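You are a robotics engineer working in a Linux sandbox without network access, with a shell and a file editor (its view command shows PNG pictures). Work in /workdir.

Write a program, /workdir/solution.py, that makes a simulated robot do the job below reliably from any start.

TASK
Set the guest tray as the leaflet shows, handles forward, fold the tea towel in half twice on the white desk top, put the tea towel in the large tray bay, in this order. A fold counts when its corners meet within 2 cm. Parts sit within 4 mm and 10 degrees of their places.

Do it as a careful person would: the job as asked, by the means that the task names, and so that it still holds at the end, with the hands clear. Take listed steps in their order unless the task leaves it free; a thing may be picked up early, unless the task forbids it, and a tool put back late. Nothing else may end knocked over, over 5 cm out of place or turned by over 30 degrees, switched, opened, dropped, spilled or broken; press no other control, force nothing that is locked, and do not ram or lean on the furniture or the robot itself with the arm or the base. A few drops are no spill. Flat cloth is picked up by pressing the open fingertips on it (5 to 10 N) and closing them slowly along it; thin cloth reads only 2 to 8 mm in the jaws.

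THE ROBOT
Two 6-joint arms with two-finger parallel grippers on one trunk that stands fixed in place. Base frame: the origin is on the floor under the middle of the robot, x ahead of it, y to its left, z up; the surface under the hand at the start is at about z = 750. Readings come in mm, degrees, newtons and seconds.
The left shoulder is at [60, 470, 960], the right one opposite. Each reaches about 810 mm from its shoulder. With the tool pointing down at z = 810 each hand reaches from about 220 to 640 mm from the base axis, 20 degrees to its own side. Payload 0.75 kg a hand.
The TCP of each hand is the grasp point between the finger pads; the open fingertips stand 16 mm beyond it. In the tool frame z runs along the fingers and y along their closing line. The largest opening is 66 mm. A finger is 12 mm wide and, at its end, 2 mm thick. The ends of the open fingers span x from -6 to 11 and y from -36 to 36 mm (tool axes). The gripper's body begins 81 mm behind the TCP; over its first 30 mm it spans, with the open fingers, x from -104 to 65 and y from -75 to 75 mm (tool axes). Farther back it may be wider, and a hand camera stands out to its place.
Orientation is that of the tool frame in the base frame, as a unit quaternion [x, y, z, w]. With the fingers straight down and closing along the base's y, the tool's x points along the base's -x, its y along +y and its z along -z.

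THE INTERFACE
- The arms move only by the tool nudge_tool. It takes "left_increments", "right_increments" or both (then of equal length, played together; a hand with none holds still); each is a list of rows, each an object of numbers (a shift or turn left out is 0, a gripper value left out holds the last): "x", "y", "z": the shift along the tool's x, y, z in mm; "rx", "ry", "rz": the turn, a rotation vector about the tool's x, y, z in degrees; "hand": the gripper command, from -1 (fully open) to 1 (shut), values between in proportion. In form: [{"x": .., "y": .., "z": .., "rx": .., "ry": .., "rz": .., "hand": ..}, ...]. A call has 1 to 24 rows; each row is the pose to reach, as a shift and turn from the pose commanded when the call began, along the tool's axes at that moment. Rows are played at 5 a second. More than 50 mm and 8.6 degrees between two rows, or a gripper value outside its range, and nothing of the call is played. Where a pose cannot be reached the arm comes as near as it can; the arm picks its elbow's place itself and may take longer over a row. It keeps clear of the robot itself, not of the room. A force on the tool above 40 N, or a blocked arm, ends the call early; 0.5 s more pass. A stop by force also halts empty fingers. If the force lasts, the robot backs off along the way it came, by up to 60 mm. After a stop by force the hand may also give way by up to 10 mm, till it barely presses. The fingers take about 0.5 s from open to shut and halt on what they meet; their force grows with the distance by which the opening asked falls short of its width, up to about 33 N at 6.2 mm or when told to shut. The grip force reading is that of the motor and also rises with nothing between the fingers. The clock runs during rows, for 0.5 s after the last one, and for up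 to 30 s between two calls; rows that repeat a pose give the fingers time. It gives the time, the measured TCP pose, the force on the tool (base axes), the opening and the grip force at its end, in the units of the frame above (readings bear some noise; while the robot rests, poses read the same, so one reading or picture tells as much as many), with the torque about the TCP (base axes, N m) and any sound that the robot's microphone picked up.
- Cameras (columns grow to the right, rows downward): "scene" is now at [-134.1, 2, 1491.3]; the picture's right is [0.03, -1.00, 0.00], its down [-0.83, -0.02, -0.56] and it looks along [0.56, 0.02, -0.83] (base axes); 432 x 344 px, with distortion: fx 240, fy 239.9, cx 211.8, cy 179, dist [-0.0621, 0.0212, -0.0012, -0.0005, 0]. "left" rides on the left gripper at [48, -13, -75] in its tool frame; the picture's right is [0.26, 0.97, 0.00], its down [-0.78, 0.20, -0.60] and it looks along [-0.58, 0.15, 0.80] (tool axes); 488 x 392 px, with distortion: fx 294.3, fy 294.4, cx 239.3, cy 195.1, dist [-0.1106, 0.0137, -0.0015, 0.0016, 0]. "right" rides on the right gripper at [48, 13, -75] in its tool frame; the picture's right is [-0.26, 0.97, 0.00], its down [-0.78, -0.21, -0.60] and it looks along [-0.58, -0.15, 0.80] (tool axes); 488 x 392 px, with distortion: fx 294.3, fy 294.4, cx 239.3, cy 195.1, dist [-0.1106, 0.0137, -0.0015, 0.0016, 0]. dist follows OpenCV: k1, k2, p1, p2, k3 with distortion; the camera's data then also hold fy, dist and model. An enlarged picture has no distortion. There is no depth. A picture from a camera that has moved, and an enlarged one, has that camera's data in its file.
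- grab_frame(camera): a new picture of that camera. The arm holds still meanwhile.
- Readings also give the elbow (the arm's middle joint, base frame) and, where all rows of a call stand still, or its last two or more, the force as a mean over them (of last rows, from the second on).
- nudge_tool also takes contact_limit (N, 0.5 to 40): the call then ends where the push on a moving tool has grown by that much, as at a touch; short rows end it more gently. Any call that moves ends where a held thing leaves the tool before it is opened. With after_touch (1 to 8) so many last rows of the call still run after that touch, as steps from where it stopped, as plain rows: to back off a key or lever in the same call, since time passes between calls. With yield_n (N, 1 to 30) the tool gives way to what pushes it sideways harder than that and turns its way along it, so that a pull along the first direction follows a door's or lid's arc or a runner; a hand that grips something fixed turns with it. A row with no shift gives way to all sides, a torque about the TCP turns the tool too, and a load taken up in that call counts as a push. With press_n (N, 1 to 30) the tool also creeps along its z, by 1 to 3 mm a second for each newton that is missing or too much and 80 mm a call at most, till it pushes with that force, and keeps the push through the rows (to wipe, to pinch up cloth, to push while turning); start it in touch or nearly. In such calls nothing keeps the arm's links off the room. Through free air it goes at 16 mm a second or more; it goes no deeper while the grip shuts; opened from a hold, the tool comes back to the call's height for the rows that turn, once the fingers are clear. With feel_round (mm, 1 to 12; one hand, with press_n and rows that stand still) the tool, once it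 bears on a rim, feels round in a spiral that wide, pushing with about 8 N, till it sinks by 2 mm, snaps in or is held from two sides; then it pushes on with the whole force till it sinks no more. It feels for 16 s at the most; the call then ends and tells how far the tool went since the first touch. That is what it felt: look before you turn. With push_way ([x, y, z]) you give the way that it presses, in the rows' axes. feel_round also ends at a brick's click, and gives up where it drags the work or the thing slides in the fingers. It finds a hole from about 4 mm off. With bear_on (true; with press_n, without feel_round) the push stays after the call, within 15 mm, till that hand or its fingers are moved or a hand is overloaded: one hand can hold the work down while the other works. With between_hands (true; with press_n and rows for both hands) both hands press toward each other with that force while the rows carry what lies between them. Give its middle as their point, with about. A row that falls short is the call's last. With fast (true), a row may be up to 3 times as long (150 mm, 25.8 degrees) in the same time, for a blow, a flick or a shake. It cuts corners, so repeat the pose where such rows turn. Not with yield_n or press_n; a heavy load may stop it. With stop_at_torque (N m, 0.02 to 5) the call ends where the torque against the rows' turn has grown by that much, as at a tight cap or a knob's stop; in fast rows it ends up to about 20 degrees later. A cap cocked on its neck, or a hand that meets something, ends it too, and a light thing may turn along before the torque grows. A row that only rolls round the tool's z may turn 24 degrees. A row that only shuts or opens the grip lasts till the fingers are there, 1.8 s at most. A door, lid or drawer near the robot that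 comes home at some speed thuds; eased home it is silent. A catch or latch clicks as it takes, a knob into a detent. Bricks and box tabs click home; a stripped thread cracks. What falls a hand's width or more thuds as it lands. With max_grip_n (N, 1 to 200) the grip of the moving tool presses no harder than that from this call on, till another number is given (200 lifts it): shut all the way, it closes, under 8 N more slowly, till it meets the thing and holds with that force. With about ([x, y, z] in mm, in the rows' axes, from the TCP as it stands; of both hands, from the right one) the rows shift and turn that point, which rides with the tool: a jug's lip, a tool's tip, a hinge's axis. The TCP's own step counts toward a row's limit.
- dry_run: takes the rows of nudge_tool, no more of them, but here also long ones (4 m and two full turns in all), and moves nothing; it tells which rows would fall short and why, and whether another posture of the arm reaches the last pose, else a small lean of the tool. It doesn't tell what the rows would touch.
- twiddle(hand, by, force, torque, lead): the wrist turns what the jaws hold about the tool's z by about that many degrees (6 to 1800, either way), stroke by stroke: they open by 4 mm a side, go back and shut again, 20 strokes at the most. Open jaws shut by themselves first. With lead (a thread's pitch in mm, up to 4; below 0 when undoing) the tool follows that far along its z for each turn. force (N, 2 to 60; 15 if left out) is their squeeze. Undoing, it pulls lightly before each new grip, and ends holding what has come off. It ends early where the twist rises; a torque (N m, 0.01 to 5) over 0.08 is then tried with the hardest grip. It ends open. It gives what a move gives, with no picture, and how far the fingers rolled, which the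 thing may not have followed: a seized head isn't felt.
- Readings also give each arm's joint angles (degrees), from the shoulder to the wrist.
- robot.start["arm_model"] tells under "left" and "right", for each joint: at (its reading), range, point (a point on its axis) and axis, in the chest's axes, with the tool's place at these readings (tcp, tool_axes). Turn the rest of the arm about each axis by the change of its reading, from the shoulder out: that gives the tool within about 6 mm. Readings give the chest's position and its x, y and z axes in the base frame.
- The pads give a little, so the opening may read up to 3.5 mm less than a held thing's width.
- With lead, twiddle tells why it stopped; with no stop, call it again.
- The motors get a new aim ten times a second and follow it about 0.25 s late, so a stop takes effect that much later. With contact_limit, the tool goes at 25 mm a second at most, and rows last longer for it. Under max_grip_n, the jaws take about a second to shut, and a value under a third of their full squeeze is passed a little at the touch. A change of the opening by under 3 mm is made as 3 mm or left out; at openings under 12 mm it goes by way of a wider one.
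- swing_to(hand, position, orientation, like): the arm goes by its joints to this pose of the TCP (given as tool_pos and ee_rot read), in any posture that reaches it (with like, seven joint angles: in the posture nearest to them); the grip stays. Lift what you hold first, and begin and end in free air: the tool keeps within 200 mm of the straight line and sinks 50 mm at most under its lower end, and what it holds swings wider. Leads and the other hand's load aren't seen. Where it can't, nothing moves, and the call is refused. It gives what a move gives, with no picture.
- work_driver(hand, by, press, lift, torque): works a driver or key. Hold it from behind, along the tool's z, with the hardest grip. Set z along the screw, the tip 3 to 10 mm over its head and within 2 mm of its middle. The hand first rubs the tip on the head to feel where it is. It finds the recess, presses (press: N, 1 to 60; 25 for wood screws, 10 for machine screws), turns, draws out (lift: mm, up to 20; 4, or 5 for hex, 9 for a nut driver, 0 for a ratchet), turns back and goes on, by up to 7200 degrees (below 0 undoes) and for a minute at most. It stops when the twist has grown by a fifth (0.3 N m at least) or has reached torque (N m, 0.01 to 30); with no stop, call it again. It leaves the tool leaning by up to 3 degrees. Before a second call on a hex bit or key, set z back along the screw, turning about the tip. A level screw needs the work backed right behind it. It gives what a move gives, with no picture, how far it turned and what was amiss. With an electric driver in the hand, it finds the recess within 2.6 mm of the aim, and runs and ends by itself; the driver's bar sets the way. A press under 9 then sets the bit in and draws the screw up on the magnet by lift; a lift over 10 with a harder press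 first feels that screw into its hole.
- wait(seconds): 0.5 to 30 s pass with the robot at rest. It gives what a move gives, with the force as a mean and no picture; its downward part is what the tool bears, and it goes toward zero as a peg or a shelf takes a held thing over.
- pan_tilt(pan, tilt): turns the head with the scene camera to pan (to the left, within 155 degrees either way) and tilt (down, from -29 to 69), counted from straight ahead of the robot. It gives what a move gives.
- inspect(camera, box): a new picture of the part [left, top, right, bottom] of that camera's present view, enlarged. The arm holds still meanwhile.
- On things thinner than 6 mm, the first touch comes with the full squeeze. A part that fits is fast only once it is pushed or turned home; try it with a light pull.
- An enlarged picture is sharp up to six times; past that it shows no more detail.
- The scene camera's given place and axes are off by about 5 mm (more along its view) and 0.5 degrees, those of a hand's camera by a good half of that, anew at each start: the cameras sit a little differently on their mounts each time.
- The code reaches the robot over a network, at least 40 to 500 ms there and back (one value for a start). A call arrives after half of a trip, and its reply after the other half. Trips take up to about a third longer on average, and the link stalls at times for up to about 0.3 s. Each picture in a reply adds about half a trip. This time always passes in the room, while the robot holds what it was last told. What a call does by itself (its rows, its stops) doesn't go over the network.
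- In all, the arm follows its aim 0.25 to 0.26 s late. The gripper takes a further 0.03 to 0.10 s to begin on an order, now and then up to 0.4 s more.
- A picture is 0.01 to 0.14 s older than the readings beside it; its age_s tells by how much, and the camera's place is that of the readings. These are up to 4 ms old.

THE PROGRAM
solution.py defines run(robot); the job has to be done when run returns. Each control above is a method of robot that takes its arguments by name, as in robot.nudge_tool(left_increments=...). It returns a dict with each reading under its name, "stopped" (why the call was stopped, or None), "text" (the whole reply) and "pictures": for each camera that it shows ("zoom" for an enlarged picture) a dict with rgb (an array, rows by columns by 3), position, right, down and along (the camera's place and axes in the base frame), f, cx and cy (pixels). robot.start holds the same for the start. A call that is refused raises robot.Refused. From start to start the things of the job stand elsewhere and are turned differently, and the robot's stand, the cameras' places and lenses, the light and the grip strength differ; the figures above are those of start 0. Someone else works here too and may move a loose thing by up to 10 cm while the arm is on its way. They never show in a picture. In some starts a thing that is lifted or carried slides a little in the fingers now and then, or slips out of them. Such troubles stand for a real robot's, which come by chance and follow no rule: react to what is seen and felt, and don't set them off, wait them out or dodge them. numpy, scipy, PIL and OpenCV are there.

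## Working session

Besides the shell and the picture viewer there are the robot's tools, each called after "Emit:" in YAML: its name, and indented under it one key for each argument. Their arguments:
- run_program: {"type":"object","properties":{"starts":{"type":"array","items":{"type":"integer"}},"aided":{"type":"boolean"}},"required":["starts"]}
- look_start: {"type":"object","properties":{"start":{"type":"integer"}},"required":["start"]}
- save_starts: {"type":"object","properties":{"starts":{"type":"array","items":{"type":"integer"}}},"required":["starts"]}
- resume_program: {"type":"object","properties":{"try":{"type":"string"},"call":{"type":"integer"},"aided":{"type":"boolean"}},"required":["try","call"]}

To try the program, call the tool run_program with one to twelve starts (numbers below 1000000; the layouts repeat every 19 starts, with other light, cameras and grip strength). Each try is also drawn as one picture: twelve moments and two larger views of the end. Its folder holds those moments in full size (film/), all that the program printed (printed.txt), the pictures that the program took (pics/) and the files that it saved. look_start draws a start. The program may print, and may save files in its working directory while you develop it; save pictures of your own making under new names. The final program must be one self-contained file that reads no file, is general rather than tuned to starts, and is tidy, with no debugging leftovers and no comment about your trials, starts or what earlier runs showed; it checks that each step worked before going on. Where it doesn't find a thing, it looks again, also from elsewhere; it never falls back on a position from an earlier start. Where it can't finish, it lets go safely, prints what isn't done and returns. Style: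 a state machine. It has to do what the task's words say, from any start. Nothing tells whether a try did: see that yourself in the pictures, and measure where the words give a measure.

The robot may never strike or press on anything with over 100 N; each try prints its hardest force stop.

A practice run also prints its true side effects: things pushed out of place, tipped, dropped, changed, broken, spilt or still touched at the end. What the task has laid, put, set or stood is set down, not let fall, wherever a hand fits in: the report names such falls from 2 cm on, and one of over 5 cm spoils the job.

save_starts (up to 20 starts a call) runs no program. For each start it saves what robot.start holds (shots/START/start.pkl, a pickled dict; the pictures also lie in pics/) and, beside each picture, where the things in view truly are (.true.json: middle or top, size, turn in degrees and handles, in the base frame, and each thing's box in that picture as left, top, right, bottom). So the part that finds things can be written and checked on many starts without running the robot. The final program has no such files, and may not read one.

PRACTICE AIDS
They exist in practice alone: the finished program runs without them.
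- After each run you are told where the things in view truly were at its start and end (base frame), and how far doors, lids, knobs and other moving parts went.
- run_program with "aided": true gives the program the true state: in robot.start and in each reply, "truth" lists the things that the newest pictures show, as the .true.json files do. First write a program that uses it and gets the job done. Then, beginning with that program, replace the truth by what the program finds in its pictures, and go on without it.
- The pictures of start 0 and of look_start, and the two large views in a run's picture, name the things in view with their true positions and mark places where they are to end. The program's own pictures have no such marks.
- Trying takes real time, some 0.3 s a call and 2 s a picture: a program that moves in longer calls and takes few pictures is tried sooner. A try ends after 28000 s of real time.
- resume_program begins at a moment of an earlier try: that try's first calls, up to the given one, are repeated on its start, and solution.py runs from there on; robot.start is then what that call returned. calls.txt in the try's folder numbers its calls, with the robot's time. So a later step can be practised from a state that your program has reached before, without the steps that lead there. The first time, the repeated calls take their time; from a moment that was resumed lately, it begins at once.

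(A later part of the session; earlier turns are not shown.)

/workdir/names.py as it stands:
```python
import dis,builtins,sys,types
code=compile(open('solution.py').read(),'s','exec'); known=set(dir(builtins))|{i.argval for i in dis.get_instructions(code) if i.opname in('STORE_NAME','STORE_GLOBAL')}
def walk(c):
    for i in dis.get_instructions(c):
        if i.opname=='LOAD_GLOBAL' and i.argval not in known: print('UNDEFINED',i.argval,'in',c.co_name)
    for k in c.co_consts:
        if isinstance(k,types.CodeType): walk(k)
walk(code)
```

```bash
cd /workdir && ls && cat mk.sh && cat cl2.py
```

```text
an1.py
an2.py
an3.py
an4.py
an5.py
an6.py
an7.py
an8.py
an9.py
cl.py
cl2.py
cmp.py
cmp2.py
dev0.py
dev1.py
e1.py
e10.py
e2.py
e3.py
e4.py
e5.py
e6.py
e7.py
e8.py
e9.py
kin.py
last.sh
mk.sh
mock.py
mont.py
names.py
off1.py
off2.py
off3.py
pics
runs
shots
show.sh
solution.py
src
start0
tile.py
v
vis0.py
vis1.py
cd /workdir; cat src/[a-z]_*.py dev1.py "$@" > solution.py; python3 names.py; date
import os
from scipy.interpolate import PchipInterpolator
NUMBER=int(os.getcwd().split('start')[-1]) if 'start' in os.getcwd() else 0
FLAT=np.array([1,1,0.]); OFFSET=np.zeros(3); TIPS=np.array([2.7,0,16])
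def towel(robot,tag=''):
    for t in robot.truth:
        if t['name']=='tea towel':
            c=np.array(t['own_corners'],float); dbg('  towel',tag,len(LOG)-1,c.astype(int).tolist(),t['lies_open'],t['top_z'],'near',(c[1]-c[0]),'far',(c[2]-c[3])); return c
def snap(C,tag='',box=((220,100),(780,630),760)):
    C.pic=C.zoom(box_corners(*box)); return towel(C.robot,tag)+OFFSET
def away(C,tag='',**k):
    L=C.arms['left']; C.park(L); return snap(C,tag,**k)
def tips_pose(L,p,yaw,tilt=np.zeros(3),toward=None,elbow=34):
    toward=bearing(p-SHOULDER['left']) if toward is None else toward
    for l in range(0,60):
        R=turn(-l*heading(toward+90))@turn(np.cross(tilt,UP))@turn([0,0,yaw])@turn([0,180,0]); T=pose(p-R@TIPS,R)
        low=min((R@(x,y,0))[2] for x in(-4.5,4.8) for y in(-1,1)); T=raised(T,-low)
        q=L.solve(T)
        if q is not None and q[2]>elbow:
            if L.margin(T)<0: raise Trouble(f'limit {q}')
            return T
    raise Trouble('reach')
def tips(L): return apply(L.tool(),TIPS)
def yaw_of(L): return bearing(L.tool()[:3,1])-90
def pushway(L):
    t=L.tool(); J=np.array([apply(L.tool(L.q+.1*s),(0,0,16))-apply(t,(0,0,16)) for s in np.eye(6)])/.1
    give=J.T@(np.array([.15,.15,.125,.5,.5,.5])*J[:,2]); return (t[:3,:3].T@-unit(give)).tolist()
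def flat_pose(L,g,yaw): return tips_pose(L,g,yaw,toward=yaw if abs(wrap(yaw-bearing(g-SHOULDER['left'])))<90 else yaw+180)
def pinch(C,g,yaw,w=24,N=7,z=DESK+1):
    L=C.arms['left']; g=np.array([g[0],g[1],z]); T=flat_pose(L,g,yaw)
    C.travel(L,raised(T,35)); L.jaws(w,w); L.line(raised(T,8)); L.line(raised(T,1.5),6); L.settle(apply(T,TIPS)+UP*1.5,TIPS,1.5,1)
    L.jaws(*[w]*8,press_n=N,push_way=pushway(L))
    L.jaws(*np.linspace(w,0,int(w/4)+1),0,0,press_n=N,push_way=pushway(L)); dbg('    closed',len(LOG)-1,'g',g,'yaw',round(yaw),'off',tips(L)-g,'open',L.opening); C.photo(L); L.last_way*=0
    return L.opening>.6
def carry(L,poses,speed=14):
    poses=[L.tool()]+list(poses); R0=poses[0][:3,:3]
    v=np.array([np.r_[apply(T,TIPS),turn_vector(T[:3,:3]@R0.T)] for T in poses]); d=np.r_[0,np.cumsum(np.linalg.norm(np.diff(v,axis=0),axis=1)+.01)]; f=PchipInterpolator(d/d[-1],v)
    def at(t): x=f(t); R=turn(x[3:])@R0; return pose(x[:3]-R@TIPS,R)
    r=L.follow(at,speed); dbg('    led',tips(L),r and r[:60],'open',L.opening); return r
def arch(L,t,H,yaw1,tilt=np.zeros(3)):
    g,yaw0=tips(L),yaw_of(L); yaw1=yaw0+wrap(yaw1-yaw0)
    return [tips_pose(L,g+(t-g)*s+UP*H*h,yaw0+(yaw1-yaw0)*s,tilt*s) for s,h in ((.25,.57),(.5,1),(.75,.6),(1,0))]
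def setup(robot):
    C=Cell(robot); L,R=C.arms['left'],C.arms['right']; W=C.world
    C.park(L); C.park(R)
    if not os.environ.get('MOCK'): C.find_rings(); C.find_leaflet(); C.calibrate(L); C.park(L)
    return C
def wedge(C,near,reach=25):
    pts,rgb,sh=C.pic.plan(752,near-reach-60,near+reach+60,1.5); f=np.log((rgb[...,1]+3)/(rgb[...,2]+3)); lo=np.percentile(f[sh],15)
    f=np.clip((f-lo-.075)/.03,-1,1)*sh; sq=square_of_shifts(54,1.5).reshape(73,73,2)[...,::-1]; best=(-1,)
    for b in range(0,360,4):
        a1,a2=sq@heading(b-45)[:2],sq@heading(b+45)[:2]; m=np.minimum(a1,a2); k=np.clip(m/1.5,-1,1)*(abs(m)<9)*(np.maximum(a1,a2)<45); k=np.where(k>0,k/k[k>0].sum(),k/-k[k<0].sum())/2
        r=cv2.filter2D(f.astype(np.float32),-1,k)*(np.linalg.norm((pts-near)[...,:2],axis=-1)<reach)
        if r.max()>best[0]: best=r.max(),pts.reshape(-1,3)[r.argmax()],b
    C.score=best[0]; return best[1:]
def begin(robot):
    C=setup(robot); c=snap(C,'begin'); OFFSET[:]=np.median([wedge(C,p)[0]-p for p in c if p[0]>270],0)*FLAT; dbg('offset',OFFSET); return C,c+OFFSET
def axes(c): return unit((c[2]+c[3]-c[0]-c[1])*FLAT),unit((c[0]+c[3]-c[1]-c[2])*FLAT)
def hand_yaw(closing,like): return like+(closing-90-like+90)%180-90

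BOX=((220,100),(780,630),850)

def lift(L,h):
    T=raised(L.tool(),h); carry(L,[T if L.margin(T)>8 else tips_pose(L,tips(L)+UP*h,yaw_of(L))],10)
def mid_fold(C,c,H,beyond,shift):
    L=C.arms['left']; u,v=axes(c); pinch(C,(c[1]+c[2])/2+8*v,bearing(u),24); c=snap(C); along=(tips(L)-(c[1]+c[2])/2)@u
    carry(L,arch(L,(c[0]+c[3])/2*FLAT+beyond*v+(shift+along)*u+UP*(DESK+8),H,bearing(u))); comb(C,v,11); return away(C,'MID')
def comb(C,out,z,far=30,w=12,tilt=np.zeros(3)):
    L=C.arms['left']; C.photo(L); L.jaws(w,w); p=tips(L)*FLAT
    carry(L,[tips_pose(L,p+s*far*out+UP*(DESK+z+h),yaw_of(L),tilt) for s,h in ((.4,0),(1,3))],6); lift(L,30); C.photo(L)
def iron(C,p,yaw):
    L=C.arms['left']; L.jaws(0,0); T=tips_pose(L,p*FLAT+UP*(DESK+4),yaw); carry(L,[tips_pose(L,p*FLAT+UP*(DESK+40),yaw)]); carry(L,[T],6); L.jaws(*[0]*10,press_n=4,push_way=pushway(L)); C.photo(L); L.last_way*=0; lift(L,35); C.photo(L)
def flap(C,c,far,hl,edge,pitch,z,ironed,FH=110,short=8):
    L=C.arms['left']; i,j=(2,3) if far>0 else (1,0); w=hl+2
    for attempt in range(3):
        p,b=wedge(C,c[i]); dbg('   wedge',p-c[i],b,C.score); u=unit((c[3]-c[0])*FLAT); out=heading(bearing(u)+90-40*far*(1-edge)); yaw0=hand_yaw(b-45*far*edge,-30*far)
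        C.travel(L,raised(flat_pose(L,p+10*heading(b)+22*heading(yaw0+180),yaw0),55)); L.jaws(40,40); C.pic=C.photo(L); p2,b2=wedge(C,p,12); dbg('   hand',p2-c[i],b2,C.score)
        if C.score>.7: p,b=p2,b2
        way=b-45*far*edge; yaw0=hand_yaw(way,yaw0)
        if pinch(C,p+(hl-w/2)*heading(way)+edge*10*heading(way+90*far),yaw0,w):
            c=snap(C); t=c[j]*FLAT-short*out-edge*10*far*u+UP*(DESK+z); tilt=pitch*np.cross(u,UP)
            if not carry(L,arch(L,t,FH,hand_yaw(bearing(out),yaw0),tilt)): break
        L.jaws(w,w); lift(L,30); c=away(C,'MISS'); hl+=2; w+=2
    snap(C); comb(C,out,11,tilt=tilt); c=away(C,'FLAP')
    if ironed: iron(C,c[i]-4*out,hand_yaw(bearing(out),yaw0)); c=away(C,'FLAP')
    return c
def second(C,c,w2,pitch,shallow,offset=3):
    L=C.arms['left']; u=unit((c[3]-c[0])*FLAT); v=np.cross(UP,u); yaw=bearing(u)-90; g=(c[0]+c[3])/2*FLAT-74*v+offset*u
    pinch(C,g,yaw,w2,z=DESK+3); snap(C); carry(L,[tips_pose(L,g+UP*(DESK+110),yaw),tips_pose(L,g+UP*(DESK+240),yaw)],10); snap(C,'hang',BOX)
    tray=C.tray() if C.leaflet is not None else pose((530,30,755)); way=-tray[:3,1]; end=apply(tray,(-RINGS_TO_BAY+10,180,0))*FLAT; yaw=bearing(way)+90; length=216-w2/2
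    P=lambda s,h,l:tips_pose(L,end-s*way+UP*(DESK+9+h),yaw,-way*pitch*l)
    carry(L,[P(length+shallow,length+25,.3)],10); snap(C,'turned',BOX)
    carry(L,[P(length+shallow-25,length+2,.3),P(length-45,length-42,.5)],10); snap(C,'touched',BOX); carry(L,[P(length/2,length/2-8,.8),P(35,22,1),P(0,0,1)],10); snap(C,'laid',BOX); C.photo(L)
    grip=tips(L); L.jaws(10,20,20); L.line(L.tool()@pose((0,0,-45)),8); C.photo(L); return away(C,'SECOND'),grip,way,yaw,tray
def to_bay(C,grip,way,yaw,tray,inset,w,H):
    L=C.arms['left']; box=((220,-150),(620,460),800); pinch(C,grip-inset*way,yaw,w,z=DESK+6); g=tips(L)*FLAT; snap(C,'held',box)
    end=apply(tray,(-RINGS_TO_BAY,-90,0))*FLAT; P=lambda p,h:tips_pose(L,p+UP*(DESK+h),yaw,toward=bearing(way))
    carry(L,[P(g+8*way,28),P(g+40*way,H),P((g+end)/2,H)],8); snap(C,'half',box); carry(L,[P(end-50*way,H-5),P(end,17)],8); snap(C,'in',box)
    L.jaws(10,20,20); L.line(L.tool()@pose((0,0,-45)),8); C.photo(L); return away(C,'BAY',box=box)
if os.environ.get('MOCK'):
    STATE=[np.array([[315,513,752],[301,219,751],[718,202,754],[727,500,752.]])]
    def towel(robot,tag=''):
        c=STATE[0]
        if tag=='MID': c[1],c[2]=(420,320,751),(560,310,751)
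        if tag=='FLAP': i=2 if c[2,1]<400 else 1; c[i]=c[3 if i==2 else 0]
        return c.copy()
    def wedge(C,p,r=0): C.score=1; return p,56 if p[0]>480 else 100
```

```bash
cd /workdir && cat e10.py && cat dev1.py && cat mock.py && cat cmp.py && cat cmp2.py
```

```text
STARTS=[457,476,495,514,533,552,571,590,609,628,647,666]
def main(robot):
    k=STARTS.index(NUMBER); C,c=begin(robot); L=C.arms['left']
    V=[(150,24,0,0,8,0, 44,0,110, 5,36,40),(165,24,0,0,8,0, 44,35,110, 5,36,40),(150,24,0,0,8,1, 32,0,110, 12,44,40),(165,24,0,0,8,1, 32,35,110, 12,44,50),
       (150,24,0,0,22,0, 44,0,40, 0,30,50),(165,24,0,0,22,0, 44,35,40, 0,30,40),(150,22,1,35,9,0, 56,0,110, 5,36,50),(165,22,1,35,9,0, 56,35,110, 5,36,40),
       (150,17,0,0,8,0, 32,0,40, 5,36,60),(165,17,0,0,8,1, 44,20,80, 5,50,40),(150,22,1,0,8,0, 44,20,110, 15,50,40),(150,24,0,30,9,0, 44,0,110, 5,36,40)][k]
    H,hl,edge,pitch,z,ironed, w2,pitch2,shallow, inset,w3,H3=V
    dbg('VARIANT',*V); c=mid_fold(C,c,H,-20,-3)
    for far in (1,-1): c=flap(C,c,far,hl,edge,pitch,z,ironed)
    c,grip,way,yaw,tray=second(C,c,w2,pitch2,shallow); to_bay(C,grip,way,yaw,tray,inset,w3,H3)

import pickle, time
LOG = []
class Rec:
    def __init__(s, robot): s.r = robot; s.start = robot.start; s.Refused = robot.Refused; LOG.append(('start', {}, robot.start)); s.truth = robot.start.get('truth'); s.clock=0
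    def __getattr__(s, n):
        def f(**k):
            r = getattr(s.r, n)(**k); LOG.append((n, k, r))
            if r.get('truth'): s.truth = r['truth']
            s.clock=r.get('clock',s.clock)
            return r
        return f
np.set_printoptions(linewidth=200, suppress=True, precision=1)
DBG=open('dbg.txt','w')
def dbg(*a): print(*a,file=DBG,flush=True)
_learn=World.learn
def learn(self,picture,*a,**k):
    self.reset(self.jitter,0,JITTER_SPREAD); c0=self.frames(picture,self.x)[0]; r=_learn(self,picture,*a,**k)
    d=np.eye(4) if c0 is None else inverse(c0)@self.frames(picture,self.x)[0]
    dbg('   learn',len(LOG)-1,picture.name,len(r[0]),'missed',[str(m) for m in r[1]],'jump',d[:3,3],turn_vector(d),'jit',np.round(abs(self.x[self.jitter]/JITTER_SPREAD).max(),1)); return r
World.learn=learn
def run(robot):
    t = time.time()
    try: main(Rec(robot))
    finally:
        pickle.dump(LOG, open('log.pkl', 'wb')); print('real', round(time.time() - t), 'cpu', round(time.process_time()))
import sys,os,pickle,runpy,numpy as np,traceback
from scipy.spatial.transform import Rotation as Ro
LOGF=os.environ.get('LOGF','/workdir/runs/011_start20/log.pkl'); LOG=pickle.load(open(LOGF,'rb'))
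class Refused(Exception): pass
class Mock:
    Refused=Refused
    def __init__(s):
        s.start=LOG[0][2]; s.state={k:v for k,v in s.start.items() if k!='pictures'}; s.n=0
    def nudge_tool(s,**k):
        s.n+=1
        for side in('left','right'):
            rows=k.get(side+'_increments')
            if not rows: continue
            assert len(rows)<=24
            p,R=np.array(s.state[side+'_tool_pos']),Ro.from_quat(s.state[side+'_ee_rot']); lp,lr=np.zeros(3),Ro.identity(); m=3 if k.get('fast') else 1
            for r in rows:
                d=np.array([r.get(a,0) for a in 'xyz']); q=Ro.from_rotvec(np.radians([r.get(a,0) for a in('rx','ry','rz')]))
                if np.linalg.norm(d-lp)>50*m or np.degrees((lr.inv()*q).magnitude())>8.6*m: raise Refused(f'row too far {d-lp} {np.degrees((lr.inv()*q).as_rotvec())}')
                lp,lr=d,q; s.state['clock']+=.2
                if 'hand' in r: s.state[side+'_opening']=max(2.1,33*(1-r['hand']))
            s.state[side+'_tool_pos']=(p+R.apply(lp)).tolist(); s.state[side+'_ee_rot']=(R*lr).as_quat().tolist()
        s.state['clock']+=.7
        return dict(s.state,stopped=None,pictures={})
    def inspect(s,**k): return [r for n,_,r in LOG if n=='inspect'][-1]
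    def grab_frame(s,camera): return dict(pictures={camera:s.start['pictures'][camera]})
    def wait(s,seconds): return dict(s.state,stopped=None,pictures={})
for n in sys.argv[1:]:
    d=f'/tmp/mock/start{n}'; os.makedirs(d,exist_ok=True); os.chdir(d); os.environ['MOCK']='1'; m=Mock()
    try: runpy.run_path('/workdir/solution.py')['run'](m); print(n,'ok',m.n,round(m.state['clock']))
    except Exception: print(n,traceback.format_exc(limit=-3))
import sys,re,glob,numpy as np,ast
for d in sorted(glob.glob(f'runs/{sys.argv[1]}_*'),key=lambda s:int(s.split('start')[1])):
    out=[d.split('start')[1]]; last=None
    for l in open(d+'/dbg.txt'):
        if l.startswith('VARIANT'): out.append(l[8:].strip()+' |')
        if 'closed' in l: out.append('o%.1f'%float(l.split()[-1]))
        if 'left the tool' in l or 'stopped' in l: out.append('STOP')
        m=re.match(r'  towel (\w*) (\d+) (\[\[.*\]\]) (\S+) (\S+)',l)
        if m:
            c=np.array(ast.literal_eval(m[3])); f=lambda v:'(%d,%d,%d)'%tuple(v)
            if m[1]=='FLAP': out.append('near'+f(c[1]-c[0]) if np.linalg.norm(c[1]-c[0])<120 else 'far'+f(c[2]-c[3])+' drag'+f(c[3]-mid[3]))
            if m[1]=='MID': mid=c
            if m[1] in('SECOND','BAY'): out.append(m[1]+' 1-0'+f(c[1]-c[0])+' 2-3'+f(c[2]-c[3])+' 3-0'+f(c[3]-c[0])+' max %d'%max(np.linalg.norm(a-b) for a in c for b in c)+' top '+m[5][:3])
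    print(*out)
import sys,re,glob,numpy as np,ast
for d in sorted(glob.glob(f'runs/{sys.argv[1]}_*'),key=lambda s:int(s.split('start')[1])):
    out=[d.split('start')[1]]; on=0; f=lambda v:'(%d,%d,%d)'%tuple(v); g=lambda v:'(%d,%d)'%tuple(v[:2]); off=0
    for l in open(d+'/dbg.txt'):
        if l.startswith('offset'): off=np.array(l.split('[')[1].split(']')[0].split(),float)
        m=re.match(r'  towel (\w*) (\d+) (\[\[.*\]\]) (\S+) (\S+)',l)
        if m:
            c=np.array(ast.literal_eval(m[3]))
            if m[1]=='MID': c0=c; on=1; out.append('c3'+g(c[3])+' len%d'%np.linalg.norm(c[3]-c[0])+' c2'+g(c[2]-c[3])); continue
            if on and c[2,1]>c[3,1]-90: out.append('| drag'+g(c[3]-c0[3])+g(c[0]-c0[0])+' e'+f(c[2]-c[3]))
            if m[1]=='FLAP': break
        if on and l.startswith('    led') and on<3: on+=1; out.append('tips'+f(np.array(l.split('[')[1].split(']')[0].split(),float)-off-c0[3]))
    print(*out)
```

```bash
cd /workdir && cat src/a_base.py
```

```text
import cv2
import numpy as np

DESK = 750.0
UP = np.array([0.0, 0.0, 1.0])
SIDES = ("left", "right")


class Trouble(Exception):
    """A step did not work out as planned."""


# ---------------------------------------------------------------- geometry

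def turn(vector):
    """Rotation matrix of a rotation vector in degrees."""
    return cv2.Rodrigues(np.radians(np.asarray(vector, float)))[0]


def turn_vector(rotation):
    """Rotation vector, in degrees, of a rotation matrix."""
    skew = np.array([rotation[2, 1] - rotation[1, 2], rotation[0, 2] - rotation[2, 0],
                     rotation[1, 0] - rotation[0, 1]]) / 2
    sine, cosine = np.linalg.norm(skew), (np.trace(rotation[:3, :3]) - 1) / 2
    if cosine < -0.9:
        return np.degrees(cv2.Rodrigues(np.ascontiguousarray(rotation[:3, :3]))[0].ravel())
    return np.degrees(skew * np.arctan2(sine, cosine) / max(sine, 1e-12))


def pose(position=(0, 0, 0), rotation=np.eye(3)):
    matrix = np.eye(4)
    matrix[:3, :3], matrix[:3, 3] = rotation, position
    return matrix


def small_pose(six):
    return pose(six[:3], turn(six[3:6]))


def inverse(matrix):
    return pose(-matrix[:3, 3] @ matrix[:3, :3], matrix[:3, :3].T)


def apply(matrix, points):
    return np.asarray(points, float) @ matrix[:3, :3].T + matrix[:3, 3]


def raised(matrix, height):
    return pose(matrix[:3, 3] + height * UP, matrix[:3, :3])


def heading(degrees):
    """Level unit vector(s) of the given bearing(s)."""
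    angle = np.radians(degrees)
    return np.stack([np.cos(angle), np.sin(angle), 0 * angle], -1)


def bearing(vector):
    return np.degrees(np.arctan2(vector[1], vector[0]))


def wrap(degrees):
    return (degrees + 180) % 360 - 180


def unit(vector):
    return vector / (np.linalg.norm(vector, axis=-1, keepdims=True) + 1e-12)


def tool_pose(point, yaw, lean, at=(0, 0, 0)):
    """Pose that has the tool's point `at` on `point`, the fingers leaning toward `yaw`."""
    rotation = turn([0, 0, yaw]) @ turn([0, 180 - lean, 0])
    return pose(point - rotation @ np.asarray(at, float), rotation)


# -------------------------------------------------------------------- arms

SHOULDER = {"left": np.array([60.0, 470.0, 960.0]), "right": np.array([60.0, -470.0, 960.0])}
UPPER_ARM, FOREARM, HAND = np.array([59.55, 0.0, 300.0]), 300.0, 199.5
WRIST_TO_TOOL = turn([0, 90, 0])
JOINT_LOW = np.array([-120, -95, 16, -120, 14, -168])
JOINT_HIGH = np.array([120, 66, 170, 120, 120, 168])
LINK_WEIGHT = np.array([[0, 0, 0], [.8, .7, .9], [0, .7, .9], [0, 0, .9], [0, 0, .9], [0, 0, .9]]) * 9.81e-3


def chain(side, q):
    """Tool pose of the ideal arm and the torques that its weight puts on the joints."""
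    frames = [turn([0, 0, q[0]])]
    for vector in ([0, q[1], 0], [0, q[2] - 90, 0], [q[3], 0, 0], [0, q[4], 0], [q[5], 0, 0]):
        frames.append(frames[-1] @ turn(vector))
    shoulder = SHOULDER[side]
    elbow = shoulder + frames[1] @ UPPER_ARM
    wrist = elbow + frames[2][:, 0] * FOREARM
    axes = np.array([frame[:, k] for frame, k in zip(frames, (2, 1, 1, 0, 1, 0))])
    pivots = np.array([shoulder, shoulder, elbow, wrist, wrist, wrist])
    masses = np.array([.3 * shoulder + .7 * elbow, (elbow + wrist) / 2, wrist + 100 * axes[5]])
    lever = LINK_WEIGHT @ masses - LINK_WEIGHT.sum(1)[:, None] * pivots
    torque = lever[:, 0] * axes[:, 1] - lever[:, 1] * axes[:, 0]
    return pose(wrist + HAND * axes[5], frames[5] @ WRIST_TO_TOOL), torque


def joints_for(side, tool):
    """Joint angles of the ideal arm for a tool pose, or None beyond its reach."""
    wrist = tool[:3, 3] - HAND * tool[:3, 2] - SHOULDER[side]
    span, upper = np.linalg.norm(wrist), np.linalg.norm(UPPER_ARM)
    if not 30 < span < upper + FOREARM:
        return None
    at_shoulder = np.degrees(np.arccos((upper ** 2 + span ** 2 - FOREARM ** 2) / (2 * upper * span)))
    at_elbow = np.degrees(np.arccos((upper ** 2 + FOREARM ** 2 - span ** 2) / (2 * upper * FOREARM)))
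    slant = np.degrees(np.arccos(wrist[2] / span)) - at_shoulder
    q1 = slant - np.degrees(np.arctan2(UPPER_ARM[0], UPPER_ARM[2]))
    pitch = slant + 90 - at_elbow
    m = (turn([0, 0, bearing(wrist)]) @ turn([0, pitch, 0])).T @ tool[:3, :3] @ WRIST_TO_TOOL.T
    wrist_angles = np.arctan2(m[1, 0], -m[2, 0]), np.arccos(np.clip(m[0, 0], -1, 1)), np.arctan2(m[0, 1], m[0, 2])
    return np.r_[bearing(wrist), q1, pitch - q1 + 90, np.degrees(wrist_angles)]


def true_pose(side, q, errors):
    """Where the tool really is, given the arm's errors: joint zeros, flex, and seat of the base."""
    bent = q + errors[:6] + np.r_[0, errors[6:10], 0] * chain(side, q)[1]
    return base_error(side, errors) @ chain(side, bent)[0]


def base_error(side, errors):
    return pose(SHOULDER[side]) @ small_pose(errors[10:16]) @ pose(-SHOULDER[side])


def sag_and_slack(torque):
    """How far each soft joint sags under load, and how far friction holds it back."""
    sag = np.array([0, .1, 0, 0, .08, 0]) + np.array([0, .15, .125, 0, .5, 0]) * torque
    slack = np.array([.3, .12, 0, .12, .12, .35]) + np.array([0, .08, .13, 0, 0, 0]) * abs(torque)
    return sag, slack


class Arm:
    """Moves one arm to true poses, making up for its errors, sag and friction."""

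    def __init__(self, robot, side, errors):
        self.robot, self.side, self.errors = robot, side, errors
        self.last_way = np.zeros(6)
        self.read(robot.start)

    def read(self, reply):
        x, y, z, w = unit(np.array(reply[self.side + "_ee_rot"], float))
        angle = np.degrees(2 * np.arctan2(np.linalg.norm([x, y, z]), w))
        self.q = joints_for(self.side, pose(reply[self.side + "_tool_pos"], turn(unit(np.array([x, y, z])) * angle)))
        self.opening = reply[self.side + "_opening"]
        self.force = np.array(reply[self.side + "_wrist_force"])

    def tool(self, q=None):
        return true_pose(self.side, self.q if q is None else q, self.errors())

    def solve(self, tool, rough=False):
        """Joint readings at which the tool really has this pose, or None."""
        errors = self.errors()
        q = joints_for(self.side, inverse(base_error(self.side, errors)) @ tool)
        if q is None:
            return None
        q = q - errors[:6]
        if not rough:
            q = q - np.r_[0, errors[6:10], 0] * chain(self.side, q)[1]
        q[5] = wrap(q[5])
        return q

    def margin(self, tool):
        """Degrees that the tightest joint has to spare at this pose."""
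        q = self.solve(tool, rough=True)
        return -90.0 if q is None else min((q - JOINT_LOW).min(), (JOINT_HIGH - q).min())

    def command(self, q):
        sag, slack = sag_and_slack(chain(self.side, q)[1])
        return chain(self.side, q - sag + slack * self.last_way)[0]

    def send(self, rows, **options):
        reply = self.robot.nudge_tool(**{self.side + "_increments": rows}, **options)
        self.read(reply)
        if reply["stopped"]:
            self.last_way = np.zeros(6)
        return reply["stopped"]

    def play(self, path, **options):
        """Go through a list of joint readings; returns why it stopped short, if it did."""
        calls = -(-len(path) // 24)
        for part in np.array_split(np.array(path), calls):
            last = self.q
            origin, rows = inverse(self.command(last)), []
            for q in part:
                self.last_way = np.where(abs(q - last) > 0.02, np.sign(q - last), self.last_way)
                step, last = origin @ self.command(q), q
                values = np.r_[step[:3, 3], turn_vector(step)]
                rows.append(dict(zip(("x", "y", "z", "rx", "ry", "rz"), values.tolist())))
            stopped = self.send(rows, **options)
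            if stopped:
                return stopped
            if abs(self.q - last).max() > 12:
                return "the hand fell short of its aim"
        return None

    def paced(self, joints_at, speed):
        """Cut a path (a function on 0..1) into rows that start and end gently."""
        marks = np.linspace(0, 1, 61)
        tools = [chain(self.side, joints_at(mark))[0] for mark in marks]
        steps = [inverse(a) @ b for a, b in zip(tools, tools[1:])]
        effort = np.cumsum([0] + [max(np.linalg.norm(step[:3, 3]) / speed,
                                      np.linalg.norm(turn_vector(step)) / 6.0, 1e-6) for step in steps])
        shares = np.cumsum(np.r_[.5, np.ones(int(effort[-1])), .5]) if effort[-1] > .5 else np.ones(1)
        return [joints_at(mark) for mark in np.interp(shares / shares[-1] * effort[-1], effort, marks)]

    def swing(self, route, speed=27.0):
        """Go by way of these joint readings, all joints turning evenly between them."""
        route = np.array(route)
        marks = np.cumsum(np.r_[0, abs(np.diff(route, axis=0)).max(1) + 1e-6])
        stopped = self.play(self.paced(
            lambda t: np.array([np.interp(t * marks[-1], marks, angles) for angles in route.T]), speed))
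        if stopped:
            raise Trouble(f"the {self.side} arm was stopped: {stopped}")

    def follow(self, tool_at, speed=20.0, **options):
        """Lead the tool from where it is along a path of true poses (a function on 0..1)."""
        def joints_at(t):
            q = self.solve(tool_at(t))
            if q is None:
                raise Trouble(f"the path is beyond the reach of the {self.side} arm")
            return q
        lag = self.q - joints_at(0)
        return self.play(self.paced(lambda t: joints_at(t) + (1 - t) ** 2 * lag, speed), **options)

    def line(self, goal, speed=20.0, **options):
        start = self.tool()
        swivel = turn_vector(start[:3, :3].T @ goal[:3, :3])
        return self.follow(lambda t: pose(start[:3, 3] + t * (goal - start)[:3, 3], start[:3, :3] @ turn(t * swivel)),
                           speed, **options)

    def settle(self, point, at=(0, 0, 0), within=0.8, tries=3):
        """Bring the tool's point `at` onto `point` with the three big joints; returns what is left."""
        for _ in range(tries):
            here = apply(self.tool(), at)
            if np.linalg.norm((point - here) * [1, 1, .5]) < within:
                break
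            slopes = np.array([apply(self.tool(self.q + .1 * step), at) - here for step in np.eye(6)[:3]]) / .1
            change = np.linalg.solve(slopes.T, point - here)
            change[abs(change) * np.linalg.norm(slopes, axis=1) < within / 2] = 0
            self.play([self.q + np.r_[change, 0, 0, 0]] * 2)
        return point - apply(self.tool(), at)

    def jaws(self, *openings, **options):
        """Set the jaws to these openings (mm), a row each, with the arm standing still."""
        return self.send([{"hand": float(np.clip(1 - opening / 33, -1, 1))} for opening in openings], **options)
```

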